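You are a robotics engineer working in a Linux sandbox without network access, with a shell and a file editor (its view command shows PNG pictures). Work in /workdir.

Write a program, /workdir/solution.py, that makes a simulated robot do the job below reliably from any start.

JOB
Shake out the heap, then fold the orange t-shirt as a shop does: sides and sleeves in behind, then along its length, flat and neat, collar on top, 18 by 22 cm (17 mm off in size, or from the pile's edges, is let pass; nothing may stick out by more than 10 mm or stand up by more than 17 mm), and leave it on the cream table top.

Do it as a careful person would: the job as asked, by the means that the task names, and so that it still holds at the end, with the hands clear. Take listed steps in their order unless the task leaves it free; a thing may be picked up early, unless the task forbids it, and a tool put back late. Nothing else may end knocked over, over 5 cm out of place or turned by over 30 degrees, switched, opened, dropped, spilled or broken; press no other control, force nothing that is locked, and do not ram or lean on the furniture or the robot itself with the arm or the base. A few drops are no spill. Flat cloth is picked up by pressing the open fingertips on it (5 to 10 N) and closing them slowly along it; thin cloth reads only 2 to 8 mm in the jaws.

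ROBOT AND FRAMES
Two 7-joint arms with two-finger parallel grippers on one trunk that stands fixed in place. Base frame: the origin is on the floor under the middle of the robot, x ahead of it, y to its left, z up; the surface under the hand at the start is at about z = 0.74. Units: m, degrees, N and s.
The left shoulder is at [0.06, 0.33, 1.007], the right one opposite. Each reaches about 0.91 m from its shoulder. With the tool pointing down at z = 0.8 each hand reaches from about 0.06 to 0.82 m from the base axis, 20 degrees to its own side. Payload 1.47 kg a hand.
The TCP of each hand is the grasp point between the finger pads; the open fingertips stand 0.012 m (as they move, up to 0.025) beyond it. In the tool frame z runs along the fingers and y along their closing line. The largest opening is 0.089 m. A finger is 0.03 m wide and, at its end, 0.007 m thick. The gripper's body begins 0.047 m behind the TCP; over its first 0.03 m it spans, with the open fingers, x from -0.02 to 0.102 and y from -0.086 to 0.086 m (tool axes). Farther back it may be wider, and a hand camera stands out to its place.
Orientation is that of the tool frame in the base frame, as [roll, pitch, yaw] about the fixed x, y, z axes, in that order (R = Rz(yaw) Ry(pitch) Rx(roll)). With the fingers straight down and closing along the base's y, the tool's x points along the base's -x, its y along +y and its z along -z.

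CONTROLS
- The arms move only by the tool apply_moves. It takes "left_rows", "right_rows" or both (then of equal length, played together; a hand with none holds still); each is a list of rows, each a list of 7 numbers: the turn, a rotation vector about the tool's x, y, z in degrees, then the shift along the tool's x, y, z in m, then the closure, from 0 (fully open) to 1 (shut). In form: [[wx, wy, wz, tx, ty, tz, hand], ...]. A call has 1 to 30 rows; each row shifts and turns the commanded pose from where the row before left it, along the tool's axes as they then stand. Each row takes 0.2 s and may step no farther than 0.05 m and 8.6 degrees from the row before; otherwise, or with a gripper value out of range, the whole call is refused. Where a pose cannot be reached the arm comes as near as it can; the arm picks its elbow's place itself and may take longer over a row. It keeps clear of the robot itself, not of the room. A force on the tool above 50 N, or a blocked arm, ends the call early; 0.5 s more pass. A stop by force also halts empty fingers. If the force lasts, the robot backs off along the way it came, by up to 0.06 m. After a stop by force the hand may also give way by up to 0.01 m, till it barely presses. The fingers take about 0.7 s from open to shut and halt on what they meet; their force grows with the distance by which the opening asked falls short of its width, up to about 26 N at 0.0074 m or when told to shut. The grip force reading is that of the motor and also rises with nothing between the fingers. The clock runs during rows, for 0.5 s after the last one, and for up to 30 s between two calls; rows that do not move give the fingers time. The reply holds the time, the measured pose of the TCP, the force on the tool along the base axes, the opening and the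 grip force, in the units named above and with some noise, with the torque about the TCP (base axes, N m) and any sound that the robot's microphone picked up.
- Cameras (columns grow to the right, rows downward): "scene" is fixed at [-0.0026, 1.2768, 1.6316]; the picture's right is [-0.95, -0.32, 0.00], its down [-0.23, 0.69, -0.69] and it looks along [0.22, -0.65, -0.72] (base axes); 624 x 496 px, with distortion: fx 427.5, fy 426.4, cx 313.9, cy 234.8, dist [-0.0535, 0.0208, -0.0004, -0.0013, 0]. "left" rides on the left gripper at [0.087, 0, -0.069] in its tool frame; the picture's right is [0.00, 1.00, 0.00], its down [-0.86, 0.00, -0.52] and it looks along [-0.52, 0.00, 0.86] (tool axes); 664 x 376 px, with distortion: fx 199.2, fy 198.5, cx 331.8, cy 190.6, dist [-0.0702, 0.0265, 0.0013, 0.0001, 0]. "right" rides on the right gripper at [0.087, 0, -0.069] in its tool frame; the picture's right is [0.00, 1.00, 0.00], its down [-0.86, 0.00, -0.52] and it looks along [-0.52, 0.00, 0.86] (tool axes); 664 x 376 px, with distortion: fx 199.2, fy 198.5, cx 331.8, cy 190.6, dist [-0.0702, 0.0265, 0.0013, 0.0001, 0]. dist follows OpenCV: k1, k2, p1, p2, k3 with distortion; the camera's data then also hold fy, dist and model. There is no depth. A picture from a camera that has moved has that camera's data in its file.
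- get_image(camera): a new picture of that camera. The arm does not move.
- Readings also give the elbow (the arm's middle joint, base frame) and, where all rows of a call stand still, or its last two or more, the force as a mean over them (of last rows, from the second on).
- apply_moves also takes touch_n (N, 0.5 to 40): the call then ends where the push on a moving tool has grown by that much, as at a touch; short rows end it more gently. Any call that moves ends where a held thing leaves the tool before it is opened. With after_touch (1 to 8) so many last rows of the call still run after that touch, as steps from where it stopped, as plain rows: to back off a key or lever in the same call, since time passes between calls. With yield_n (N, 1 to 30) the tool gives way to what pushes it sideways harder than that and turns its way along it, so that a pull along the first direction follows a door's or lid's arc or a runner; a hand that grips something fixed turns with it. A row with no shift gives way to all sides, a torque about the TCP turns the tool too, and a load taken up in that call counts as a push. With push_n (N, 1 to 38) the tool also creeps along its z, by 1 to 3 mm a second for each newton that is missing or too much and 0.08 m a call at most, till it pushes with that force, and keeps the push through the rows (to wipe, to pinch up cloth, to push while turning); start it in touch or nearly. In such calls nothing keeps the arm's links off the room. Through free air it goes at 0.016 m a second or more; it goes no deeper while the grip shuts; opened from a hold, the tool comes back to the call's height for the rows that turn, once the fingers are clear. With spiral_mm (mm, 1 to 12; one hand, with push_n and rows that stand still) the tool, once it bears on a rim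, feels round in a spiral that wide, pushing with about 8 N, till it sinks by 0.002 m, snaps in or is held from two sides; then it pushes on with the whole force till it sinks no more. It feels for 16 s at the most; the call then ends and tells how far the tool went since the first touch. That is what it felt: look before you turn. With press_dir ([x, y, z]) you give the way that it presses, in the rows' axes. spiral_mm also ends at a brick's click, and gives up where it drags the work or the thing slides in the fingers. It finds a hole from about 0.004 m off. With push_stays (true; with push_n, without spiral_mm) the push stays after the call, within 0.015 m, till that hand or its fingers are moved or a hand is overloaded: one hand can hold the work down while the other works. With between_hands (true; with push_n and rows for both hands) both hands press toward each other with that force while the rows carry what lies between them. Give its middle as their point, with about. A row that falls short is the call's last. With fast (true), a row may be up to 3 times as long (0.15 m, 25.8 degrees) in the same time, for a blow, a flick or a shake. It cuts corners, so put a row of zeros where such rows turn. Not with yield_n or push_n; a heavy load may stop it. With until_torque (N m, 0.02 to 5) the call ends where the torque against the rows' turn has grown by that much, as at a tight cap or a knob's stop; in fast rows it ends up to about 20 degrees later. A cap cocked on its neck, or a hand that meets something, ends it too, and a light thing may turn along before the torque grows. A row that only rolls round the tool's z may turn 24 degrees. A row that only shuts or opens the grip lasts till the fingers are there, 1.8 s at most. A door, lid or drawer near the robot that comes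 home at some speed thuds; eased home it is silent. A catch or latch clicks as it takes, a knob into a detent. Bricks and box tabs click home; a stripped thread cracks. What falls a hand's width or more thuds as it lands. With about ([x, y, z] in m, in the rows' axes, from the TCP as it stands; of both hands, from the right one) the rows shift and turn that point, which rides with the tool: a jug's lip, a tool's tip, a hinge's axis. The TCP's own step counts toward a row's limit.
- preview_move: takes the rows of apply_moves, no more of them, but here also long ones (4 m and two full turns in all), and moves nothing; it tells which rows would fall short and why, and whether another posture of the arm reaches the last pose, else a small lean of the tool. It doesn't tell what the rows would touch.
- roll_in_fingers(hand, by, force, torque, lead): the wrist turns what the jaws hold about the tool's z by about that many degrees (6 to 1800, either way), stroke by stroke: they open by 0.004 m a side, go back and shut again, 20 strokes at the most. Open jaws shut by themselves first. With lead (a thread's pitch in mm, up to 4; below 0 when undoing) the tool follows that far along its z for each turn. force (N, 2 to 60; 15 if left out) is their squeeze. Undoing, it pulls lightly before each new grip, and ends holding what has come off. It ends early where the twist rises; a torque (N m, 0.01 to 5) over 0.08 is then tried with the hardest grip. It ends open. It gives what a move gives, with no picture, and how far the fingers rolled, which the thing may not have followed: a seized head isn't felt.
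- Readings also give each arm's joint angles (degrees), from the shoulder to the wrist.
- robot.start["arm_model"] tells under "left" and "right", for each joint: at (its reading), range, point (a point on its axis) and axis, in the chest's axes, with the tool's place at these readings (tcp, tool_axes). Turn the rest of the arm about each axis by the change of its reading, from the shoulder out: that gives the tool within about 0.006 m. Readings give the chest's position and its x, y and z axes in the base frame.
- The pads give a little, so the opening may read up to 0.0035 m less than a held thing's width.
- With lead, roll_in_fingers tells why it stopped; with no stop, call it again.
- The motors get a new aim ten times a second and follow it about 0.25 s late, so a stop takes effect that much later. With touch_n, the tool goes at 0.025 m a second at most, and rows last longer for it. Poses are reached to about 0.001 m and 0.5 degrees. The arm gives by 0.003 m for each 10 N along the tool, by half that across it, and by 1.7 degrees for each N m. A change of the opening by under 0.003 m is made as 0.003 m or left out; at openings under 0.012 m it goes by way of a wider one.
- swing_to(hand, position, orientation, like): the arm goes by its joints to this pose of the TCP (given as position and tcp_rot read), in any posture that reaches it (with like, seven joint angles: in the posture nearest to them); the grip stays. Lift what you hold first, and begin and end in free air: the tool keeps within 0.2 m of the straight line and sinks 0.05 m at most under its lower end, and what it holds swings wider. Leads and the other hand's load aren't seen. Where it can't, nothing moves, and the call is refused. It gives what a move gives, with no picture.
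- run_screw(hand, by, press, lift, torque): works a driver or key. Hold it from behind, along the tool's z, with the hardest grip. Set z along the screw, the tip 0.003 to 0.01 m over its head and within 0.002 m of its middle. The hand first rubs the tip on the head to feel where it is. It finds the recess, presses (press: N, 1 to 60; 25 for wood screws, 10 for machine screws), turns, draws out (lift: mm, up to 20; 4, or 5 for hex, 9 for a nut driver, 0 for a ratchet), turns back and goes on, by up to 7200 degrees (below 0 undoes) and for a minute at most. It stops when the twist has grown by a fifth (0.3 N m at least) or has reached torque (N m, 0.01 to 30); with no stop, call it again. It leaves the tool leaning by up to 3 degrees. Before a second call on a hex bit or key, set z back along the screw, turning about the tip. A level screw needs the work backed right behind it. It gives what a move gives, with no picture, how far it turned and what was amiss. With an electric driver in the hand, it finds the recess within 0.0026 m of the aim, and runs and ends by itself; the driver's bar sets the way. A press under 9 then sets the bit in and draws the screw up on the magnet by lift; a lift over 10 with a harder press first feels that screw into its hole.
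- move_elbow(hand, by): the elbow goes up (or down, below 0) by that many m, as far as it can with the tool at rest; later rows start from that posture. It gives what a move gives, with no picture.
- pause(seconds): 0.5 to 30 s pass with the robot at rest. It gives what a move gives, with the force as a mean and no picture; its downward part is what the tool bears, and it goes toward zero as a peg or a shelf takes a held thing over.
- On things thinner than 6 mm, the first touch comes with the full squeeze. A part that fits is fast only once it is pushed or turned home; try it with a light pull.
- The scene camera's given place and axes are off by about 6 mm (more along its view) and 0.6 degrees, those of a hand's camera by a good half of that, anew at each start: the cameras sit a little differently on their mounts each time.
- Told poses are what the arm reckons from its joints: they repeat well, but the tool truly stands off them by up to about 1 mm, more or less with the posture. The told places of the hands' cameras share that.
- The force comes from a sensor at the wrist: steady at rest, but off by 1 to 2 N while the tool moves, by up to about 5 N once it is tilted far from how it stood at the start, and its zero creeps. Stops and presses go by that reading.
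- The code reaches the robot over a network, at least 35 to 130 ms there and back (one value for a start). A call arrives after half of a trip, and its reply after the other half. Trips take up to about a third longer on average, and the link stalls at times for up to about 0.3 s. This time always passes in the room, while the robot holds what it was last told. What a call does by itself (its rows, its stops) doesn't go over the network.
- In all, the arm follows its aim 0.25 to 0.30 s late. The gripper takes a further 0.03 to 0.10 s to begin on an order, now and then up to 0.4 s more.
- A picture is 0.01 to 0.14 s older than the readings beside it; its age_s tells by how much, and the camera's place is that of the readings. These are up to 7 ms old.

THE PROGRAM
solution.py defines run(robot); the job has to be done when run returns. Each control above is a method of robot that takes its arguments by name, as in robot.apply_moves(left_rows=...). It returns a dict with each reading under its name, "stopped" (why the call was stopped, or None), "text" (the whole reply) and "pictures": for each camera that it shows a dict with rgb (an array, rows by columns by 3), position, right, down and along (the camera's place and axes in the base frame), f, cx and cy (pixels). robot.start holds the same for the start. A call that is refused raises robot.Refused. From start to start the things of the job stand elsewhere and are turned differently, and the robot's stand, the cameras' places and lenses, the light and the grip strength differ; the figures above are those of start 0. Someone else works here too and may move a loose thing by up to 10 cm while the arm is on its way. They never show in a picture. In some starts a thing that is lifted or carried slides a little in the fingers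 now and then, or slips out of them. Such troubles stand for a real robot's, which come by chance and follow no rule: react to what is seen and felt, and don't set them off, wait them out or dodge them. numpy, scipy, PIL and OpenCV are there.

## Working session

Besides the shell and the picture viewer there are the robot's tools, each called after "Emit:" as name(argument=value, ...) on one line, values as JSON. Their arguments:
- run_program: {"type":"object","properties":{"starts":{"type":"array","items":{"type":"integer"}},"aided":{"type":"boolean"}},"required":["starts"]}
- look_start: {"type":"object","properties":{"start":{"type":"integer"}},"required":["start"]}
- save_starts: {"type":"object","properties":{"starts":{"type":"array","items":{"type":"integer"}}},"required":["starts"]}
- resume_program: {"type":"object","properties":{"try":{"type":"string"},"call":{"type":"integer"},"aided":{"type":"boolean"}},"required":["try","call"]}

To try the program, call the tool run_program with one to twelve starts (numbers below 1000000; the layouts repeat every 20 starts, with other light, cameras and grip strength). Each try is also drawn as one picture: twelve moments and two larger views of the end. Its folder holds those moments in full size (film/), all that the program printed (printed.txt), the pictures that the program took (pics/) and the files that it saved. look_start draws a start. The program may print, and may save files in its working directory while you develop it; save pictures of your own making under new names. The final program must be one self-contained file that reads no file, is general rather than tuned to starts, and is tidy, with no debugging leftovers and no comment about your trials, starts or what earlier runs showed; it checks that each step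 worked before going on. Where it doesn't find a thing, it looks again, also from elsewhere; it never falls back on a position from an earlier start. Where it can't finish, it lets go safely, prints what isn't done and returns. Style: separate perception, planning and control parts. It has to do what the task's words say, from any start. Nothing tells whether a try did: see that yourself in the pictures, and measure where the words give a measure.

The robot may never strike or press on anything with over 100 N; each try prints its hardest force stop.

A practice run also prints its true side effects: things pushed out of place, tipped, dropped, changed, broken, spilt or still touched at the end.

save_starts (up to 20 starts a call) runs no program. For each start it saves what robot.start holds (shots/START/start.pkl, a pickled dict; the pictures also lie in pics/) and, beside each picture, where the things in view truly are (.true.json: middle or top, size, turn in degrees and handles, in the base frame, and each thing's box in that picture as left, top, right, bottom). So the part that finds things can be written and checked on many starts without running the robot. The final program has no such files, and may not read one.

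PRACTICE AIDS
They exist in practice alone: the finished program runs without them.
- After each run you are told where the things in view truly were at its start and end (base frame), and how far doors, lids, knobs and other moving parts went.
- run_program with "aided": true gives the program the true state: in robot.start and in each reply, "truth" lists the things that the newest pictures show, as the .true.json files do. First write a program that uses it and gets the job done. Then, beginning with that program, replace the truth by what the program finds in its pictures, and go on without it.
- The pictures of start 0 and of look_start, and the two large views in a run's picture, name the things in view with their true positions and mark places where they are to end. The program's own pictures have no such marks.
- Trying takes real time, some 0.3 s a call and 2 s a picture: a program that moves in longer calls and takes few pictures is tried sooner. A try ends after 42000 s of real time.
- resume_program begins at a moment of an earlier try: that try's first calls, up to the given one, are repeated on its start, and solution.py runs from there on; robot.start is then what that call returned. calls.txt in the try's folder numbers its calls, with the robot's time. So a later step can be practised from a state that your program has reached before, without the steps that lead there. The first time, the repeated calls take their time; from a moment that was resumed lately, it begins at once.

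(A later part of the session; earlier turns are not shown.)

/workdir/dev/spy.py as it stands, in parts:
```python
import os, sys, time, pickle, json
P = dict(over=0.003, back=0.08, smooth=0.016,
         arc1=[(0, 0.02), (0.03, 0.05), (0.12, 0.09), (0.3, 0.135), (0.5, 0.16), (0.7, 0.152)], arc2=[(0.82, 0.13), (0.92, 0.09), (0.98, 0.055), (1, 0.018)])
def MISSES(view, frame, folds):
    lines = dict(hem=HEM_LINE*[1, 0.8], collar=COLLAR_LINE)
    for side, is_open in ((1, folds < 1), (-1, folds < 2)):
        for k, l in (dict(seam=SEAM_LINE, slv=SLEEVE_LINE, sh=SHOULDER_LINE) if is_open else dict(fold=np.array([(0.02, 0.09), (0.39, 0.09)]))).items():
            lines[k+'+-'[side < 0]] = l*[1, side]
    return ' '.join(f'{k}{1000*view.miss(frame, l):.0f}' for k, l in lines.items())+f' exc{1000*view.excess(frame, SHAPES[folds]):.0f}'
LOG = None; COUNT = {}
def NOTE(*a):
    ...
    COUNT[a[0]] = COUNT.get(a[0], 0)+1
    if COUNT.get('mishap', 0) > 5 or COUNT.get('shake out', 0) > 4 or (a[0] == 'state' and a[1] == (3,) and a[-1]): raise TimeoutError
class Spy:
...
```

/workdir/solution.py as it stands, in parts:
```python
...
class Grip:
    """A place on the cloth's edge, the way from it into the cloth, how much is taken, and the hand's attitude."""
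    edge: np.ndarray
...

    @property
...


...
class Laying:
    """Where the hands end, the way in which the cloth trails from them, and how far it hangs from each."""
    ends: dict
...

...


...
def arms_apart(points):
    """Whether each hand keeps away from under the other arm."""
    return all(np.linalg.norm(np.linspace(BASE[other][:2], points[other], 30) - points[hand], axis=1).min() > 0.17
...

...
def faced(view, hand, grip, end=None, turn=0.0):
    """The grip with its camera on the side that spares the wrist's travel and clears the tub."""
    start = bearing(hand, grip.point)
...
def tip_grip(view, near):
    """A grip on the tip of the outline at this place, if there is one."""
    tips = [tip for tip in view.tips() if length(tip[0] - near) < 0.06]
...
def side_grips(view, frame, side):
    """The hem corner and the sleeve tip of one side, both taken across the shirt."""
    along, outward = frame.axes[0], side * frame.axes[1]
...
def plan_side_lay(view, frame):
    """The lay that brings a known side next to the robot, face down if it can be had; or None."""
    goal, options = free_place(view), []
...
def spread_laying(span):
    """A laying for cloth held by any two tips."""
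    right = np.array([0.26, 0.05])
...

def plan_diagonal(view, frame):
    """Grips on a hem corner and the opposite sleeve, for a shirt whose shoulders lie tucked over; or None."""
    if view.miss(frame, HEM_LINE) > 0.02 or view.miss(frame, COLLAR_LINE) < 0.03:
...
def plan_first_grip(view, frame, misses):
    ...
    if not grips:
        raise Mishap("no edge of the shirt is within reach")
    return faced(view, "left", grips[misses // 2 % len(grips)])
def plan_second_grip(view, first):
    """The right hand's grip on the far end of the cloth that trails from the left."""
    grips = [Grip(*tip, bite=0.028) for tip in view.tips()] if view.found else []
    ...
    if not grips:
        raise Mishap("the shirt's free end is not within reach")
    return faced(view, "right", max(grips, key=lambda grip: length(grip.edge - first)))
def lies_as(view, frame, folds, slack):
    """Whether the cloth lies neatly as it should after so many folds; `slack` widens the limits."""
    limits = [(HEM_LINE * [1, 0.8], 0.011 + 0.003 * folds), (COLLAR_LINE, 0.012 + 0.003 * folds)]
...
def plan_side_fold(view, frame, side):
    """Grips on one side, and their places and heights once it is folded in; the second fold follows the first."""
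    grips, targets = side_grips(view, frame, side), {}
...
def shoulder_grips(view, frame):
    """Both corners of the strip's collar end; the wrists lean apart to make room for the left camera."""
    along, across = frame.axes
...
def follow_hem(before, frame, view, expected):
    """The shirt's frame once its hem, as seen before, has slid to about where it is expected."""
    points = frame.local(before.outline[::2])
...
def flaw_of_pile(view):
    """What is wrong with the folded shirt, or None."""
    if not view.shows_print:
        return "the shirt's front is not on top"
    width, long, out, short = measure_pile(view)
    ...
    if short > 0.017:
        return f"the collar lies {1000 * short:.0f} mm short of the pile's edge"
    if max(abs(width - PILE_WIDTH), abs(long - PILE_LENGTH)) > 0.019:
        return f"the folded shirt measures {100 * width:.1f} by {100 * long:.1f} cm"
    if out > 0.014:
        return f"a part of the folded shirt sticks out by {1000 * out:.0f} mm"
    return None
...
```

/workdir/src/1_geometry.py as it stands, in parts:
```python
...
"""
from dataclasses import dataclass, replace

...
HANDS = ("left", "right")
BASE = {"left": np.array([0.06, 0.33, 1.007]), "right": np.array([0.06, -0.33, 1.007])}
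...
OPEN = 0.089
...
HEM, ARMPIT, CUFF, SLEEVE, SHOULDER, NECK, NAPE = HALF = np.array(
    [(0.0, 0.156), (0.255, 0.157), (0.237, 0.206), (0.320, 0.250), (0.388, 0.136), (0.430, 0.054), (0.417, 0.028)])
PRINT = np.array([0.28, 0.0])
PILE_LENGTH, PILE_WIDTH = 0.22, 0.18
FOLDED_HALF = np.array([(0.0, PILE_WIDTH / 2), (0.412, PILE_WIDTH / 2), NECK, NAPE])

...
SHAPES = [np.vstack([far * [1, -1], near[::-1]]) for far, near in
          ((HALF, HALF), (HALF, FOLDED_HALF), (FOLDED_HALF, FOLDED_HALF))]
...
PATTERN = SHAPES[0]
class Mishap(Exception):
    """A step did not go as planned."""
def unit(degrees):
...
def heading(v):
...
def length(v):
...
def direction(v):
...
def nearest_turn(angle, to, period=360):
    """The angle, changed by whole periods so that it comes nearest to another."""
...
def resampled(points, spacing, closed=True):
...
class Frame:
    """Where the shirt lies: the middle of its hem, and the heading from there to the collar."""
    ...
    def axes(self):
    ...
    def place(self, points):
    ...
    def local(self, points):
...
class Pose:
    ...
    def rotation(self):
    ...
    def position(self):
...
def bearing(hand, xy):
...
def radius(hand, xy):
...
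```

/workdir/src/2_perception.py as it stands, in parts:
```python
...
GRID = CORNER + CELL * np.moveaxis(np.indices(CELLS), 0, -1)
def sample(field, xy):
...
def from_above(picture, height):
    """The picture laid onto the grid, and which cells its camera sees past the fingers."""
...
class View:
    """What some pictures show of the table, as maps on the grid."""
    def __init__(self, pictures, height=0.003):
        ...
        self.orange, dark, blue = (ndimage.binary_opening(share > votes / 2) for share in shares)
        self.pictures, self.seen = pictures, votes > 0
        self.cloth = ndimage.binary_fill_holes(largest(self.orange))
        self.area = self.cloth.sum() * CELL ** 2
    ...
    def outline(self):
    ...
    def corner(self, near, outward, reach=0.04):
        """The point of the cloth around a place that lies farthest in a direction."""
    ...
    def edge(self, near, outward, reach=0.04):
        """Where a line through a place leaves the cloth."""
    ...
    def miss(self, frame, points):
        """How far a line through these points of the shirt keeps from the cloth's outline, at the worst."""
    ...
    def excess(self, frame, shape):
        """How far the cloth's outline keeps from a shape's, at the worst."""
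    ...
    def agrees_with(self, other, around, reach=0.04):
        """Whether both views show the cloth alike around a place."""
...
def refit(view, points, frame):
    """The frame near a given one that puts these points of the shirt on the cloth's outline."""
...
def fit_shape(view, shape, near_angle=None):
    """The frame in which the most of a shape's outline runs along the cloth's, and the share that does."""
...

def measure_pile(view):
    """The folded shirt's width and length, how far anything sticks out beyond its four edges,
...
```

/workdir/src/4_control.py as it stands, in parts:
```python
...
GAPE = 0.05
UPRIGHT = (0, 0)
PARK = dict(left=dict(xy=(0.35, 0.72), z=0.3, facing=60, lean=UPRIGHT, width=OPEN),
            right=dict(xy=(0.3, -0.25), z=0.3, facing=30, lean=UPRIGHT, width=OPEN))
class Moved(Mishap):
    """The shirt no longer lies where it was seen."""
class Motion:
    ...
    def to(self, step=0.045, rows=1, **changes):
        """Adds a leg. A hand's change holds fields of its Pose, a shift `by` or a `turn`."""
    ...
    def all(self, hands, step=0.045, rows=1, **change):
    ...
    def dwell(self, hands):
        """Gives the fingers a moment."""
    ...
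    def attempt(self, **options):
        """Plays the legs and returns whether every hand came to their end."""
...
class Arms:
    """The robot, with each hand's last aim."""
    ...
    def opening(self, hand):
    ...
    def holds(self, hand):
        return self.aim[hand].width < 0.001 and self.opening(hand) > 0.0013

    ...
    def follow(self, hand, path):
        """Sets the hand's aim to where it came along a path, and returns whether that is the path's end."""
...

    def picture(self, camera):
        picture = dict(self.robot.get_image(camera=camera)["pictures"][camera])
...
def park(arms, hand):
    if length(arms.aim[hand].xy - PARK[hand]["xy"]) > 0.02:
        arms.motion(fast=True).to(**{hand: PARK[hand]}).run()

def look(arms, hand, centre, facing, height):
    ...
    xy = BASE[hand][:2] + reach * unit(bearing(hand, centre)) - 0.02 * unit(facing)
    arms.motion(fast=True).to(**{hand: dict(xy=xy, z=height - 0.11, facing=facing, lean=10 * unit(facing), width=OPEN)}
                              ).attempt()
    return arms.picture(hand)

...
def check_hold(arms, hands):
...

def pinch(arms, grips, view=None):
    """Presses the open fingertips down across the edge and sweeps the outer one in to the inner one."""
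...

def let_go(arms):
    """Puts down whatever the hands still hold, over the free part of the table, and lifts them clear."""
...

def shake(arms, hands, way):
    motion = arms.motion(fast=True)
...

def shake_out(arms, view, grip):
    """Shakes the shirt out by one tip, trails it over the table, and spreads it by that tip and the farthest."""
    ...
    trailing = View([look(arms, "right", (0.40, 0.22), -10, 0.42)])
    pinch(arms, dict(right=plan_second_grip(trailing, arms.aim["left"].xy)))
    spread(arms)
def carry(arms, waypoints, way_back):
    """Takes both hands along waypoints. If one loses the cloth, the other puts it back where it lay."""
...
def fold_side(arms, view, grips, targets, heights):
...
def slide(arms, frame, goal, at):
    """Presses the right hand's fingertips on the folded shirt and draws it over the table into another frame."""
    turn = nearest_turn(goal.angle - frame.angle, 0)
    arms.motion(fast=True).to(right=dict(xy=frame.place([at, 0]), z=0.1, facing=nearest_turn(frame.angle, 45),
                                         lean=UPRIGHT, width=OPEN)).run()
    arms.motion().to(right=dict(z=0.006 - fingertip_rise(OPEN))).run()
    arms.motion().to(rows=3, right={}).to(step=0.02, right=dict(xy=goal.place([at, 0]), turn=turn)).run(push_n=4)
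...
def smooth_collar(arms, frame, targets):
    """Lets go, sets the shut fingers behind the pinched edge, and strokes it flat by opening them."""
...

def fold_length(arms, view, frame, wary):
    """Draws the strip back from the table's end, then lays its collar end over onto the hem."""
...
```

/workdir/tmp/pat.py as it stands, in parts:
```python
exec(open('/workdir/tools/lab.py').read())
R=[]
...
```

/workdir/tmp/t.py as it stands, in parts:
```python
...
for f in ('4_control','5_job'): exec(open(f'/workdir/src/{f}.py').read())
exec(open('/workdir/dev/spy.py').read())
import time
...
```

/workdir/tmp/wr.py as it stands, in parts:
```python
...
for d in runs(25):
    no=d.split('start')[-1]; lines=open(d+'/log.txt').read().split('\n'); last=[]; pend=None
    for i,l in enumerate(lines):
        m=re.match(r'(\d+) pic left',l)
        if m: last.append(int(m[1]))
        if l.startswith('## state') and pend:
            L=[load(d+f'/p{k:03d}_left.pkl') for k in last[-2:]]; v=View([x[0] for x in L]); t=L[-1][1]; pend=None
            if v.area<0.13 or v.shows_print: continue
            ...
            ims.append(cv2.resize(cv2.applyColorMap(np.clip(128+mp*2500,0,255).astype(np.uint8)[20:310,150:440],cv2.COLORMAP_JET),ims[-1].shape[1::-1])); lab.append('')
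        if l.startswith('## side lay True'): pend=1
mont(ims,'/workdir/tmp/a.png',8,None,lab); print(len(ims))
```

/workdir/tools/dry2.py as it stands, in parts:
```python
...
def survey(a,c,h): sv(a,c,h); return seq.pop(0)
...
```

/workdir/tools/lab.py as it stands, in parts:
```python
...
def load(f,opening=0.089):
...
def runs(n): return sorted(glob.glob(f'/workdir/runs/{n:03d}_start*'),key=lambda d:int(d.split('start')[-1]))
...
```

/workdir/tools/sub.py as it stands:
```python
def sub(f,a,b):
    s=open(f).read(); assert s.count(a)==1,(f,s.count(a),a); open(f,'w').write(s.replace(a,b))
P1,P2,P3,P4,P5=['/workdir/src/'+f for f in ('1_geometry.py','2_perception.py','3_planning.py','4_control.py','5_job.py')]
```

View /workdir/tmp/a.png

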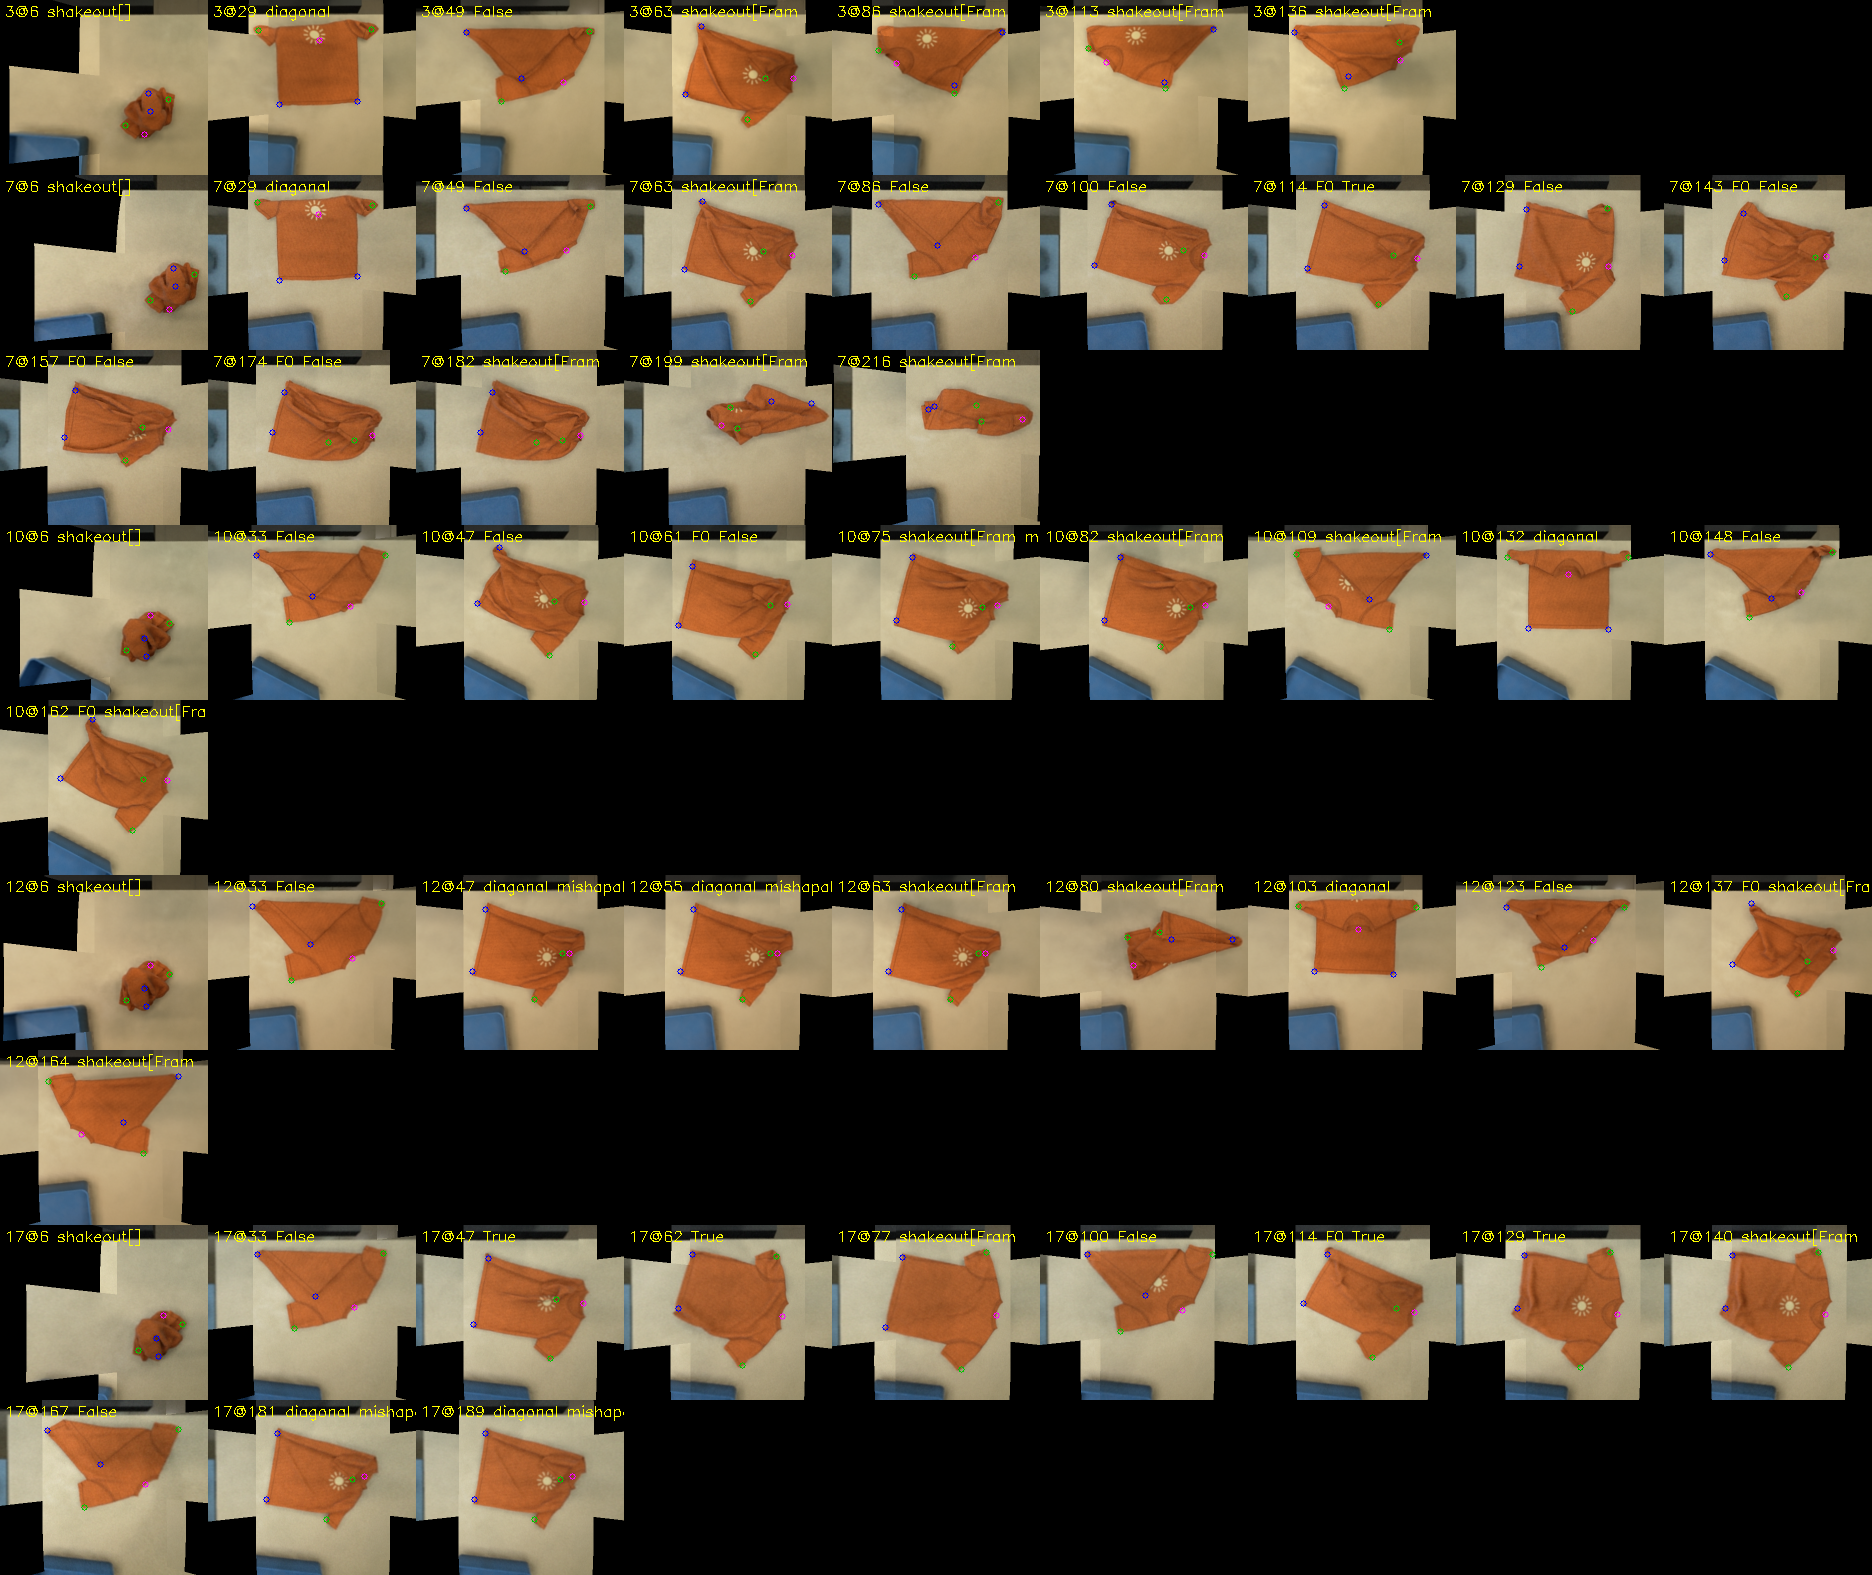

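```bash
cd /workdir && cp -r src tmp/src_025 && cat > tmp/e.py <<'E'
exec(open('/workdir/tools/sub.py').read())
sub(P1,"[(0.0, 0.156), (0.255, 0.157), (0.237, 0.206), (0.320, 0.250), (0.388, 0.136), (0.430, 0.054), (0.417, 0.028)])",
       "[(0.0, 0.160), (0.262, 0.160), (0.246, 0.205), (0.328, 0.249), (0.394, 0.136), (0.433, 0.053), (0.421, 0.028)])")
sub(P1,"PRINT = np.array([0.28, 0.0])","PRINT = np.array([0.283, 0.0])")
sub(P1,"(0.412, PILE_WIDTH / 2)","(0.415, PILE_WIDTH / 2)")
sub(P2,'''        self.pictures, self.seen = pictures, votes > 0
''','''        self.pictures, self.seen, self.confirmed = pictures, votes > 0, False
''')
sub(P2,'''def measure_pile(view):''','''def wrinkling(view, frame):
    """The contrast of the shading on the body of the shirt, which is low where it lies smooth."""
    along, across = np.moveaxis(frame.local(GRID), -1, 0)
    body, contrasts = (along > 0.03) & (along < 0.37) & (np.abs(across) < 0.115), []
    for picture in view.pictures:
        rgb, seen = from_above(picture, 0.003)
        cloth = 1.0 * (seen & view.orange & (view.distance < -0.004))
        fine, coarse = (ndimage.gaussian_filter(cloth * np.log(rgb[..., 0] + 10), blur)
                        / np.maximum(ndimage.gaussian_filter(cloth, blur), 1e-3) for blur in (2.5, 7))
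        contrasts.append(np.percentile(np.abs(fine - coarse)[body], 97))
    return float(np.mean(contrasts))


def measure_pile(view):''')
E
python3 tmp/e.py
cat > src/3_planning.py <<'E'
# ---------------------------------------------------------------------------------------------
# Planning
# ---------------------------------------------------------------------------------------------

# Where both arms reach what they need: for the side folds, and for the fold along the length.
SIDE_FOLD_PLACE = Frame(np.array([0.388, 0.12]), 75.0)
LENGTH_FOLD_PLACE = Frame(np.array([0.312, -0.097]), 75.0)
REACH = {"left": (0.2, 0.76), "right": (0.22, 0.765)}

# The hand's body seen from above, as the centres of discs: (toward the camera, along the closing line).
HAND_DISCS = np.array([(0, -0.06), (0, -0.03), (0, 0), (0, 0.03), (0, 0.06), (0.04, 0), (0.075, -0.02), (0.075, 0.02)])
DISC_RADIUS = 0.038

HEM_LINE = np.array([(0, -0.1), (0, 0.1)])
COLLAR_LINE = np.vstack([FOLDED_HALF[1:] * [1, -1], FOLDED_HALF[:0:-1]])
SEAM_LINE = np.array([HEM + [0.05, 0], ARMPIT - [0.03, 0]])
SLEEVE_LINE = np.array([(CUFF + SLEEVE) / 2, SLEEVE, (SLEEVE + SHOULDER) / 2])
SHOULDER_LINE = np.array([(SLEEVE + 3 * SHOULDER) / 4, SHOULDER, (SHOULDER + NECK) / 2])
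CREASE_LINE = np.array([(0.02, PILE_WIDTH / 2), (0.39, PILE_WIDTH / 2)])


@dataclass(frozen=True)
class Grip:
    """A place on the cloth's edge, the way from it into the cloth, how much is taken, and the hand's attitude."""
    edge: np.ndarray
    inward: np.ndarray
    bite: float = 0.03
    facing: float = 0.0
    lean: tuple = (0, 0)

    @property
    def point(self):
        return self.edge + self.bite * self.inward


@dataclass(frozen=True)
class Laying:
    """Where the hands end, the way in which the cloth trails from them, and how far it hangs from each."""
    ends: dict
    way: np.ndarray
    depths: dict

    def turn_from(self, points):
        line = heading(self.ends["left"] - self.ends["right"])
        return nearest_turn(line - heading(points["left"] - points["right"]), 0)


@dataclass(frozen=True)
class SideLay:
    """How to take the shirt by the hem and the sleeve or shoulder of one side, shake it, and lay it into a frame."""
    grips: dict
    shakes: list
    laying: Laying
    goal: Frame
    by_sleeve: bool


def tub_clearance(view, grip):
    return sample(view.to_tub, Frame(grip.edge, grip.facing).place(HAND_DISCS)).min() - DISC_RADIUS


def can_take(view, hand, grip):
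    low, high = REACH[hand]
    return (low < radius(hand, grip.point) < high and sample(view.to_border, [grip.point])[0] > 0.008
            and tub_clearance(view, grip) > 0)


def arms_apart(points):
    """Whether each hand keeps away from under the other arm."""
    return all(np.linalg.norm(np.linspace(BASE[other][:2], points[other], 30) - points[hand], axis=1).min() > 0.17
               for hand, other in (HANDS, HANDS[::-1]))


def can_take_both(view, grips):
    return (all(can_take(view, hand, grip) for hand, grip in grips.items())
            and arms_apart({hand: grip.point for hand, grip in grips.items()}))


def faced(view, hand, grip, end=None, turn=0.0):
    """The grip with its camera on the side that spares the wrist's travel and clears the tub."""
    start, finish = bearing(hand, grip.point), bearing(hand, grip.point if end is None else end)

    def strain(option):
        travel = max(abs(option.facing - start), abs(option.facing + turn - finish))
        return travel + 1000 * (travel > 165) + 200 * (tub_clearance(view, option) < 0.01)

    return min((replace(grip, facing=nearest_turn(heading(grip.inward) + side, start)) for side in (90, -90)), key=strain)


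def faced_for(view, grips, laying):
    """Both grips, faced for a laying; or None if they cannot be taken or turned that far."""
    turn = laying.turn_from({hand: grip.point for hand, grip in grips.items()})
    grips = {hand: faced(view, hand, grip, laying.ends[hand], turn) for hand, grip in grips.items()}
    return grips if abs(turn) < 110 and can_take_both(view, grips) else None


def tip_grip(view, near):
    """A grip on the tip of the outline at this place, if there is one."""
    tips = [tip for tip in view.tips() if length(tip[0] - near) < 0.06]
    return Grip(*min(tips, key=lambda tip: length(tip[0] - near)), bite=0.028) if tips else None


def side_grips(view, frame, side):
    """The hem corner and the sleeve tip of one side, both taken across the shirt."""
    along, outward, facing = frame.axes[0], side * frame.axes[1], nearest_turn(frame.angle, 0)
    hem = view.corner(frame.place(HEM * [1, side]), direction(outward - along))
    sleeve = view.corner(frame.place(SLEEVE * [1, side]), direction(outward + 0.6 * along))
    return dict(left=Grip(view.edge(sleeve - 0.005 * along, outward), -outward, facing=facing),
                right=Grip(view.edge(hem + 0.014 * along, outward), -outward, facing=facing))


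def free_place(view):
    """The place for the side folds, shifted as little as keeps the shirt and the hands off the tub and the table's edge."""
    rim = resampled(PATTERN, 0.015)

    def cost(offset):
        frame = Frame(SIDE_FOLD_PLACE.origin + offset[:2], SIDE_FOLD_PLACE.angle + offset[2])
        far_grips = [Grip(frame.place(tip * [1, -1]), frame.axes[1], facing=frame.angle) for tip in (HEM, SLEEVE)]
        tight = max(0, 0.02 - sample(view.to_border, frame.place(rim)).min())
        tight += max(0, 0.015 - min(tub_clearance(view, grip) for grip in far_grips))
        return 10 * tight + length(offset[:2]) + 0.004 * abs(offset[2]), frame

    offsets = np.mgrid[-0.02:0.021:0.01, -0.02:0.081:0.01, -4:9:2].reshape(3, -1).T
    return min(map(cost, offsets), key=lambda option: option[0])[1]


def side_laying(goal, held, trail):
    """The laying of a shirt that is held at these points of the pattern and hangs toward a heading on it."""
    return Laying({hand: goal.place(held[hand]) for hand in HANDS}, unit(trail) @ goal.axes,
                  {hand: ((PATTERN - held[hand]) @ unit(trail)).max() for hand in HANDS})


def plan_lay_of_side(view, frame, side, goal):
    """Takes a side by its sleeve if the rest lies open, else by its shoulder, and shakes the rest loose; or None."""
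    mirror = np.array([1, side])
    frame = refit(view, resampled(HALF[:-1] * mirror, 0.01, closed=False), frame)
    hem = tip_grip(view, frame.place(HEM * mirror))
    if hem is None or view.miss(frame, SEAM_LINE * mirror) > 0.028:
        return None
    is_open = view.miss(frame, HEM_LINE) < 0.04
    by_sleeve = (view.miss(frame, SLEEVE_LINE * mirror) < 0.022 and view.miss(frame, COLLAR_LINE) < 0.035
                 and (is_open or P["direct"]))
    if by_sleeve:
        grips, span, trails = side_grips(view, frame, side), 0.325, [-80] if is_open else P["direct"]
        grips = dict(left=replace(grips["left"], bite=0.035), right=grips["right"] if is_open else hem)
    elif view.miss(frame, SHOULDER_LINE * mirror) < 0.018:
        inward = (unit(-150) * mirror) @ frame.axes
        shoulder = Grip(view.edge(frame.place(SHOULDER * mirror), -inward), inward, 0.028)
        grips, span, trails = dict(left=shoulder, right=hem), 0.35, P["trails"]
    else:
        return None
    held = {hand: frame.local(grip.point) * mirror for hand, grip in grips.items()}
    line = held["left"] - held["right"]
    spare = (max(span - length(line), 0) + P["extra"]) / 2 * direction(line)
    held = dict(left=held["left"] + spare, right=held["right"] - spare)
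    *shakes, laying = (side_laying(goal, held, trail) for trail in trails)
    grips = faced_for(view, grips, laying)
    return grips and SideLay(grips, shakes, laying, goal, by_sleeve)


def plan_side_lay(view, frame):
    """The lay that brings a known side next to the robot, face down if it can be had; or None."""
    goal, options = free_place(view), []
    for side in (1, -1):
        plan = plan_lay_of_side(view, frame, side, goal)
        if plan:
            face_down = (side < 0) == view.shows_print
            options.append((2 * plan.by_sleeve + (face_down == plan.by_sleeve), plan))
    return max(options, key=lambda option: option[0])[1] if options else None


def spread_laying(span):
    """A laying for cloth held by any two tips."""
    right = np.array([0.26, 0.05])
    return Laying(dict(left=right + [0, span], right=right), unit(0), dict(left=0.36, right=0.36))


def plan_diagonal(view, frame):
    """Grips on a hem corner and the opposite sleeve, for a shirt whose shoulders lie tucked over; or None."""
    body = [HEM_LINE, SEAM_LINE, SEAM_LINE * [1, -1]]
    if max(view.miss(frame, line) for line in body) > 0.02 or view.miss(frame, COLLAR_LINE) < 0.05:
        return None
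    for side in (1, -1):
        grips = dict(left=tip_grip(view, frame.place(SLEEVE * [1, -side])), right=tip_grip(view, frame.place(HEM * [1, side])))
        grips = all(grips.values()) and faced_for(view, grips, spread_laying(0.46))
        if grips:
            return grips
    return None


def plan_first_grip(view, frame, tries):
    """The left hand's grip on a sleeve, or else on the most slender tip; after fruitless tries, on another one."""
    grips = [Grip(*tip, bite=0.028) for tip in view.tips()]
    grips += [Grip(point, direction(view.centre - point), 0.04) for point in resampled(view.outline, 0.08)]
    if frame is not None:
        sleeves = [frame.place(SLEEVE * [1, side]) for side in (1, -1) if view.miss(frame, SLEEVE_LINE * [1, side]) < 0.03]
        grips = [grip for grip in (tip_grip(view, sleeve) for sleeve in sleeves) if grip] + grips
    grips = [grip for grip in (faced(view, "left", grip) for grip in grips) if can_take(view, "left", grip)]
    if not grips:
        raise Mishap("no edge of the shirt is within reach")
    return grips[tries // 2 % len(grips)]


def plan_second_grip(view, first):
    """The right hand's grip on the far end of the cloth that trails from the left."""
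    grips = [faced(view, "right", Grip(*tip, bite=0.028)) for tip in view.tips()] if view.found else []
    grips = [grip for grip in grips if length(grip.edge - first) > 0.25 and can_take(view, "right", grip)]
    if not grips:
        raise Mishap("the shirt's free end is not within reach")
    return max(grips, key=lambda grip: length(grip.edge - first))


def lies_as(view, frame, folds, slack):
    """Whether the cloth lies neatly as it should after so many folds; `slack` widens the limits."""
    limits = [(HEM_LINE * [1, 0.8], 0.011 + 0.004 * folds), (COLLAR_LINE, 0.012 + 0.005 * folds)]
    for side, is_open in ((1, folds < 1), (-1, folds < 2)):
        lines = ([(SEAM_LINE, 0.013), (SLEEVE_LINE, 0.02), (SHOULDER_LINE, 0.013)] if is_open else [(CREASE_LINE, 0.017)])
        limits += [(line * [1, side], limit + 0.003 * folds * is_open) for line, limit in lines]
    if folds == 0:
        limits += [(np.array([HEM - [0, 0.03], HEM - [0, 0.008]]) * [1, side], 0.012) for side in (1, -1)]
    return (all(view.miss(frame, line) < slack * limit for line, limit in limits)
            and view.excess(frame, SHAPES[folds]) < slack * 0.025
            and (folds > 0 or wrinkling(view, frame) < slack * 0.029))


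def can_fold_sides(view, frame, sides):
    return (abs(nearest_turn(frame.angle - SIDE_FOLD_PLACE.angle, 0)) < 25
            and all(can_take_both(view, side_grips(view, frame, side)) for side in sides))


def plan_side_fold(view, frame, side):
    """Grips on one side, and their places and heights once it is folded in; the second fold follows the first."""
    grips, targets = side_grips(view, frame, side), {}
    for hand, grip in grips.items():
        along, across = frame.local(grip.point)
        crease = PILE_WIDTH / 2 + dict(left=0.005, right=0.002)[hand]
        if side < 0:
            first = view.edge(frame.place([max(along, 0.03), PILE_WIDTH / 2]), frame.axes[1])
            crease += PILE_WIDTH / 2 - frame.local(first)[1]
        targets[hand] = frame.place([along, 2 * side * crease - across])
    return grips, targets, dict(left=0.009 if side > 0 else 0.014, right=0.011)


def shoulder_grips(view, frame):
    """Both corners of the strip's collar end; the wrists lean apart to make room for the left camera."""
    along, across = frame.axes
    return {hand: Grip(view.edge(frame.place([0.425, 0.069 * side]), along, 0.02), -along, 0.04,
                       nearest_turn(frame.angle - 90, 0), -8 * side * across) for hand, side in zip(HANDS, (1, -1))}


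def can_fold_length(frame):
    return (radius("right", frame.place([0.41, -0.07])) < 0.755 and radius("left", frame.place([0.41, 0.07])) > 0.24
            and abs(nearest_turn(frame.angle - LENGTH_FOLD_PLACE.angle, 0)) < 10
            and length(frame.origin - LENGTH_FOLD_PLACE.origin) < 0.05)


def room_wanted(view, frame):
    """How far the strip has to be drawn toward its collar, so that the pile lies well on the table."""
    shifts = np.arange(0, 0.1, 0.005)
    room = [sample(view.to_border, frame.place([(shift, -PILE_WIDTH / 2), (shift, 0)])).min() for shift in shifts]
    return next((shift for shift, free in zip(shifts, room) if free > 0.025), shifts[-1])


def plan_length_fold(view, frame, grips):
    """The grips' places, in the shirt's frame, that bring the collar's points onto the hem."""
    hem = np.median([frame.local(view.edge(frame.place([0, v]), -frame.axes[0]))[0] for v in np.linspace(-0.07, 0.07, 7)])
    collar = np.mean([frame.local(view.corner(frame.place(NECK * [1, side]), frame.axes[0], 0.02))[0] for side in (1, -1)])
    return {hand: frame.local(grip.point) * [-1, 1] + [hem + collar - P["over"], 0] for hand, grip in grips.items()}


def follow_hem(before, frame, view, expected):
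    """The shirt's frame once its hem, as seen before, has slid to about where it is expected."""
    points = frame.local(before.outline[::2])
    points = points[points[:, 0] < 0.09]
    if not view.found:
        return expected
    start = Frame(view.edge(expected.origin, -expected.axes[0], 0.06), expected.angle)
    points = points[sample(1.0 * view.seen, start.place(points)) > 0.99]
    found = refit(view, points, start) if len(points) > 20 else expected
    NOTE("hem", expected, found, np.round(expected.local(found.origin), 4))
    moved = 0.007 < length(found.origin - expected.origin) < 0.06 and abs(found.angle - expected.angle) < 10
    return found if moved else expected


def flaw_of_pile(view):
    """What is wrong with the folded shirt, or None."""
    if not view.shows_print:
        return "the shirt's front is not on top"
    width, long, out, short = measure_pile(view)
    NOTE("pile", *np.round([width, long, out, short], 3))
    if short > 0.017:
        return f"the collar lies {1000 * short:.0f} mm short of the pile's edge"
    if max(abs(width - PILE_WIDTH), abs(long - PILE_LENGTH)) > 0.019:
        return f"the folded shirt measures {100 * width:.1f} by {100 * long:.1f} cm"
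    if out > 0.014:
        return f"a part of the folded shirt sticks out by {1000 * out:.0f} mm"
    return None


E
cat > tmp/e.py <<'E'
exec(open('/workdir/tools/sub.py').read())
sub(P4,"self.opening(hand) > 0.0013","self.opening(hand) > 0.0008")
sub(P4,'''    def picture(self, camera):''','''    def elbow_strays(self, hand):
        elbow = np.array(self.reading[hand + "_elbow"][:2]) - BASE[hand][:2]
        return abs(elbow @ unit(bearing(hand, self.aim[hand].xy) + 90)) > 0.09

    def raise_elbow(self, hand):
        """Swings the elbow up over the line from the shoulder to the hand, if it can be done."""
        if self.aim[hand].z < 0.17:
            self.motion(fast=True).to(**{hand: dict(z=0.18)}).attempt()
        pose, side = self.aim[hand], 1 if hand == "right" else -1
        toward, far = bearing(hand, pose.xy), radius(hand, pose.xy)
        posture = [side * toward, 170 * far - 65, 0, 210 - 170 * far - 100 * pose.z, 0, 40 + 140 * pose.z,
                   side * (toward - pose.facing)]
        with suppress(self.robot.Refused):
            self.reading = self.robot.swing_to(hand=hand, position=pose.position.tolist(), like=[*map(float, posture)],
                                               orientation=pose.rotation.as_euler("xyz", degrees=True).tolist())
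            self.follow(hand, [pose])

    def travel(self, **aims):
        """Takes empty hands through free air with their elbows up, and returns whether they arrived."""
        arrived = False
        for _ in range(2):
            strays = [hand for hand in aims if self.elbow_strays(hand)]
            if arrived and not strays:
                break
            for hand in strays:
                self.raise_elbow(hand)
            arrived = self.motion(fast=True).to(**aims).attempt()
        return arrived

    def picture(self, camera):''')
sub(P1,"from dataclasses import","from contextlib import suppress\nfrom dataclasses import")
sub(P4,"        arms.motion(fast=True).to(**{hand: PARK[hand]}).run()","        arms.travel(**{hand: PARK[hand]})")
sub(P4,'''    arms.motion(fast=True).to(**{hand: dict(xy=xy, z=height - 0.11, facing=facing, lean=10 * unit(facing), width=OPEN)}
                              ).attempt()
''','''    arms.travel(**{hand: dict(xy=xy, z=height - 0.11, facing=facing, lean=10 * unit(facing), width=OPEN)})
''')
s=open(P4).read()
a=s.index('def pinch('); b=s.index('def let_go(')
s=s[:a]+'''def over(grip, z):
    return dict(xy=grip.point - GAPE / 2 * grip.inward, z=z, facing=grip.facing, lean=grip.lean, width=GAPE)


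def approach(arms, grips, view):
    """Brings the open hands over their grips, looks whether all is as it was, and lowers them onto the cloth."""
    aims = {hand: over(grip, 0.12) for hand, grip in grips.items()}
    if not (arms.travel(**aims) or all([arms.travel(**{hand: aim}) for hand, aim in aims.items()])):
        raise Mishap("a hand did not reach the shirt")
    clearance = np.inf
    for hand, grip in grips.items():
        close = View([arms.picture(hand)])
        if not (view.confirmed or close.agrees_with(view, grip.edge)):
            raise Moved("the shirt has moved")
        clearance = min(clearance, tub_clearance(view, grip), tub_clearance(close, grip))
    if clearance < 0.03:
        arms.motion().all(grips, z=0.085).run()
        arms.motion().all(grips, z=0.015).run(touch_n=12)
    arms.motion().all(grips, z=0.003).run()


def pinch(arms, grips, view):
    """Presses the open fingertips down across the edge and sweeps the outer one in to the inner one."""
    approach(arms, grips, view)
    for again in (False, True, True):
        if again:
            grips = {hand: replace(grip, bite=grip.bite + 0.006) for hand, grip in grips.items()}
            motion = arms.motion().all(grips, by=(0, 0, 0.03)).to(rows=3, **{h: over(g, 0.04) for h, g in grips.items()})
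            motion.dwell(grips).all(grips, z=0.003).run()
        closing = {hand: dict(xy=grip.point, width=0) for hand, grip in grips.items()}
        arms.motion().all(grips, rows=2).to(rows=4, **closing).dwell(grips).run(push_n=7)
        grips = {hand: grip for hand, grip in grips.items() if not arms.holds(hand)}
        if not grips:
            return
    check_hold(arms, grips)


def release(arms, ways, sweep=0.025):
    """Opens each hand away from the cloth, so that the inner finger strokes the pinched edge flat."""
    def moved(far, up, **change):
        return {hand: dict(by=(*(far * way), up), **change) for hand, way in ways.items()}

    motion = arms.motion().to(rows=2, **moved(0.018, 0, width=0.04)).dwell(ways)
    if not motion.to(rows=2, **moved(sweep, 0.004)).all(ways, by=(0, 0, 0.09)).attempt():
        arms.motion().all(ways, rows=2, width=0.04).all(ways, z=0.1).run()


'''+s[b:]
a=s.index('def shake('); b=s.index('def shake_out(')
s=s[:a]+'''def shake(arms, hands, way, times=2):
    motion = arms.motion(fast=True)
    for stroke in (0.12, -0.12) * times:
        motion.all(hands, by=(*(stroke * way), 0)).all(hands)
    motion.run()
    check_hold(arms, hands)


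def hang(laying, ahead, above, laid=0.0, **change):
    """The hands' aims when so much of the hanging cloth has been laid."""
    hanging = {hand: max(laying.depths[hand] - laid, 0) for hand in HANDS}
    return {hand: dict(xy=laying.ends[hand] + (hanging[hand] + ahead) * laying.way, z=hanging[hand] + above,
                       lean=UPRIGHT, **change) for hand in HANDS}


def lift(arms, laying):
    turn = laying.turn_from({hand: arms.aim[hand].xy for hand in HANDS})
    arms.motion().all(HANDS, by=(0, 0, P["rise"])).to(**hang(laying, -0.14, 0.05, turn=turn)).run()
    check_hold(arms, HANDS)


def lay(arms, laying):
    """Sets the hanging cloth's lower edge down and draws the rest flat toward the robot."""
    motion = arms.motion().to(**hang(laying, P["ahead"], 0.05))
    for laid in (0.06, *sorted(laying.depths.values())):
        motion.to(**hang(laying, 0.025, 0.015, laid))
    motion.to(rows=2, **hang(laying, 0, 0.008, laid=1)).run()
    middle = (laying.ends["left"] + laying.ends["right"]) / 2 + 0.15 * laying.way
    closing = {hand: unit(arms.aim[hand].facing + 90) for hand in HANDS}
    release(arms, {hand: way * np.sign(way @ (laying.ends[hand] - middle)) for hand, way in closing.items()})


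def lay_by_side(arms, view, plan):
    pinch(arms, plan.grips, view)
    lift(arms, (plan.shakes + [plan.laying])[0])
    for count, laying in enumerate(plan.shakes):
        if count:
            arms.motion().to(**hang(laying, -0.14, 0.05)).run()
        shake(arms, HANDS, laying.way, 2 // len(plan.shakes))
    lay(arms, plan.laying)


def spread(arms):
    """Lifts the cloth by the two tips held, draws it taut, shakes it and lays it out."""
    span = length(arms.aim["left"].xy - arms.aim["right"].xy) - 0.01
    lift(arms, spread_laying(span))
    arms.motion().to(left=dict(by=(0, max(0.51 - span, 0.005), 0))).attempt(touch_n=2.0)
    laying = spread_laying(length(arms.aim["left"].xy - arms.aim["right"].xy) - 0.008)
    arms.motion().to(**hang(laying, -0.14, 0.05)).run()
    shake(arms, HANDS, laying.way)
    lay(arms, laying)


'''+s[b:]
open(P4,'w').write(s)
sub(P4,'''    pinch(arms, dict(right=plan_second_grip(trailing, arms.aim["left"].xy)))''','''    trailing.confirmed = True
    pinch(arms, dict(right=plan_second_grip(trailing, arms.aim["left"].xy)), trailing)''')
sub(P4,'''    arms.motion(fast=True).to(right=dict(xy=frame.place([at, 0]), z=0.1, facing=nearest_turn(frame.angle, 45),
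                                         lean=UPRIGHT, width=OPEN)).run()
''','''    if not arms.travel(right=dict(xy=frame.place([at, 0]), z=0.1, facing=nearest_turn(frame.angle, 45),
                                  lean=UPRIGHT, width=OPEN)):
        raise Mishap("the right hand did not reach the shirt")
''')
s=open(P4).read()
a=s.index('def fold_length(')
s=s[:a]+'''def fold_length(arms, view, frame):
    """Lays the strip's collar end over onto the hem, first drawing it back from the table's end if need be."""
    grips = shoulder_grips(view, frame)
    targets, back = plan_length_fold(view, frame, grips), room_wanted(view, frame)
    NOTE("back", back)
    pinch(arms, grips, view)
    drawn = Frame(frame.place([back, 0]), frame.angle)
    starts = {hand: frame.local(grip.point) for hand, grip in grips.items()}

    def waypoint(frame, share, z):
        return {hand: dict(xy=frame.place(starts[hand] + share * (targets[hand] - starts[hand])), z=z,
                           lean=grip.lean + 250 * back * max(1 - 2 * share, 0) * frame.axes[0])
                for hand, grip in grips.items()}

    way_back = {hand: replace(grip, edge=grip.edge + back * frame.axes[0]) for hand, grip in grips.items()}
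    carry(arms, [waypoint(drawn, share, z) for share, z in P["arc1"]], way_back)
    frame = follow_hem(view, frame, View([arms.picture(hand) for hand in HANDS], 0.006), drawn)
    carry(arms, [waypoint(frame, share, z) for share, z in P["arc2"]], way_back)
    smooth_collar(arms, frame, targets)
    return frame


'''
open(P4,'w').write(s)
E
python3 tmp/e.py
cat > src/5_job.py <<'E'
# ---------------------------------------------------------------------------------------------
# The job
# ---------------------------------------------------------------------------------------------

TIME_ALLOWED, TIME_TO_REDO = 900, 240
LOOKOUTS = [(0.44, 0.28), (0.50, 0.65), (0.50, 0.0)]


class Job:
    """Looks at the shirt, takes the step that its state calls for, and looks again."""

    def __init__(self, arms):
        self.arms = arms
        overview = View([arms.picture("scene")])
        self.centre = overview.centre if overview.found else LOOKOUTS[0]
        self.angle, self.folds = None, ()
        self.shakes = self.lays = self.flat_lays = self.misses = self.setbacks = 0

    def expect(self, frame, *folds):
        """Notes the frame in which a step should leave the shirt, and how many folds it may have then."""
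        self.centre = frame.place([SHAPES[folds[0]][:, 0].max() / 2, 0]) if frame else LOOKOUTS[0]
        self.angle, self.folds = frame and frame.angle, folds

    def find(self):
        folds = max(self.folds, default=0)
        view = View(survey(self.arms, self.centre, (0.5, 0.48, 0.43, 0.32)[folds]), (0.003, 0.004, 0.005, 0.01)[folds])
        for lookout in LOOKOUTS:
            if view.whole:
                break
            view = View(survey(self.arms, view.centre if view.found else lookout, 0.54))
        if not view.found:
            raise Mishap("the shirt is not in sight")
        self.centre = view.centre
        return view

    def fold_on(self, view):
        """Makes the next fold if the shirt lies ready for it, and returns whether it did."""
        slack = min(1 + 0.15 * max(self.flat_lays - 1, 0) + 0.2 * self.setbacks, 1.7)
        for folds in (count for count in self.folds if count < 3 and not view.shows_print):
            frame = fit_shape(view, SHAPES[folds], self.angle)[0]
            NOTE("fold?", folds, frame, slack, lies_as(view, frame, folds, slack), MISSES(view, frame, folds))
            if not lies_as(view, frame, folds, slack):
                continue
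            if folds < 2 and can_fold_sides(view, frame, (1, -1)[folds:]):
                self.expect(frame, folds + 1, folds)
                fold_side(self.arms, view, *plan_side_fold(view, frame, (1, -1)[folds]))
                return True
            if folds == 2:
                self.folds = (2,)
                if can_fold_length(frame):
                    self.expect(fold_length(self.arms, view, frame), 3)
                else:
                    slide(self.arms, frame, LENGTH_FOLD_PLACE, at=0.06)
                    self.expect(LENGTH_FOLD_PLACE, 2)
                return True
        return False

    def lay_out(self, view):
        """Brings the shirt a step nearer to lying flat on its face."""
        self.setbacks += max(self.folds, default=0) > 0
        frames = [fit_shape(view, PATTERN, angle)[0] for angle in dict.fromkeys([self.angle, None]) if view.area > 0.055]
        for frame in frames if self.lays < 7 and self.misses < 3 else ():
            side_lay, diagonal = plan_side_lay(view, frame), plan_diagonal(view, frame)
            if side_lay:
                NOTE("side lay", side_lay.by_sleeve, frame, side_lay.goal)
                self.expect(side_lay.goal, 0)
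                lay_by_side(self.arms, view, side_lay)
                self.flat_lays += side_lay.by_sleeve
                self.shakes = 0
            elif diagonal:
                NOTE("diagonal", frame)
                self.expect(None)
                pinch(self.arms, diagonal, view)
                spread(self.arms)
            else:
                continue
            self.lays += 1
            return
        NOTE("shake out", frames, view.area, self.misses)
        self.angle, self.folds = None, ()
        shake_out(self.arms, view, plan_first_grip(view, frames[-1] if frames else None, self.misses + self.shakes))
        self.expect(None)
        self.shakes, self.lays = self.shakes + 1, 0

    def work(self):
        """Works until the shirt is folded or the time is up. Returns what is still amiss, if anything."""
        amiss, doubted = "the shirt has not been found", False
        while self.arms.elapsed < TIME_ALLOWED and self.misses < 10:
            try:
                view = self.find()
                view.confirmed, doubted = doubted, False
                amiss = flaw_of_pile(view) if self.folds == (3,) else "the shirt is not folded"
                NOTE("state", self.folds, round(view.area, 4), view.shows_print, amiss)
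                if not amiss or (self.folds == (3,) and self.arms.elapsed > TIME_ALLOWED - TIME_TO_REDO):
                    break
                if not self.fold_on(view):
                    self.lay_out(view)
                self.misses = 0
            except Moved:
                NOTE("moved")
                doubted = True
            except Mishap as mishap:
                print(f"Trying again: {mishap}.")
                NOTE("mishap", mishap)
                self.misses += 1
                let_go(self.arms)
        return amiss


def run(robot):
    arms = Arms(robot)
    try:
        amiss = Job(arms).work()
        for hand in HANDS:
            park(arms, hand)
    except Mishap as mishap:
        amiss = f"the arms could not be cleared, as {mishap}"
    print(f"Not done: {amiss}." if amiss else "The shirt is folded and lies on the table.")
E
python3 - <<'E'
exec(open('/workdir/tools/sub.py').read())
F='/workdir/dev/spy.py'
sub(F,"P = dict(over=0.003, back=0.08, smooth=0.016,","P = dict(over=0.003, smooth=0.016, direct=None, trails=[-100, -85, -88], extra=0.012, rise=0.1, ahead=0.035,")
sub(F,"""+f' exc{1000*view.excess(frame, SHAPES[folds]):.0f}'""","""+f' exc{1000*view.excess(frame, SHAPES[folds]):.0f} wr{1000*wrinkling(view, frame):.0f}'""")
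E
cat > tmp/t3.py <<'E'
"""Offline: what the planner would do at each survey of a run."""
exec(open('/workdir/tools/lab.py').read()); exec(open('/workdir/dev/spy.py').read())
import re,time
if os.environ.get('DIRECT'): P['direct']=[-95,-70,-80]
for d in runs(int(sys.argv[1])):
    no=d.split('start')[-1]
    if len(sys.argv)>2 and no not in sys.argv[2:]: continue
    lines=open(d+'/log.txt').read().split('\n'); last=[]; out=[]; angle=None
    for i,l in enumerate(lines):
        m=re.match(r'(\d+) pic left',l)
        if m: last.append(int(m[1]))
        if l.startswith('## side'): angle=75
        if l.startswith(('## shake','## diag')): angle=None
        if l.startswith('## state') and not re.match(r'## state \([123]',l):
            L=[load(d+f'/p{k:03d}_left.pkl') for k in last[-2:]]; v=View([x[0] for x in L]); r='shake'
            frames=[fit_shape(v,PATTERN,a)[0] for a in dict.fromkeys([angle,None]) if v.area>0.055]
            if angle and frames and not v.shows_print and lies_as(v,frames[0],0,1): r='FOLD' if can_fold_sides(v,frames[0],(1,-1)) else 'FOLDx'
            for f in frames if r!='FOLD' else ():
                p=plan_side_lay(v,f)
                if p: r=r.replace('shake','')+('slv' if p.by_sleeve else 'sho')+('n' if p.grips['left'].point[0]<0.42 else 'f')+'%.0f'%(1000*min(tub_clearance(v,g) for g in p.grips.values()))+(str(np.round(p.goal.origin,2))+str(p.goal.angle) if length(p.goal.origin-SIDE_FOLD_PLACE.origin)>0.001 or p.goal.angle!=75 else ''); break
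                if plan_diagonal(v,f): r='diag'; break
            out.append(f'{last[-1]}:{r}')
    print(no,' '.join(out),flush=True)
E
time python3 tmp/t3.py 25
```

```text
Traceback (most recent call last):
  File "/workdir/tmp/t3.py", line 19, in <module>
    p=plan_side_lay(v,f)
  File "<string>", line 168, in plan_side_lay
TypeError: unsupported operand type(s) for *: 'int' and 'NoneType'

real	0m5.917s
user	0m4.410s
sys	0m1.210s
```

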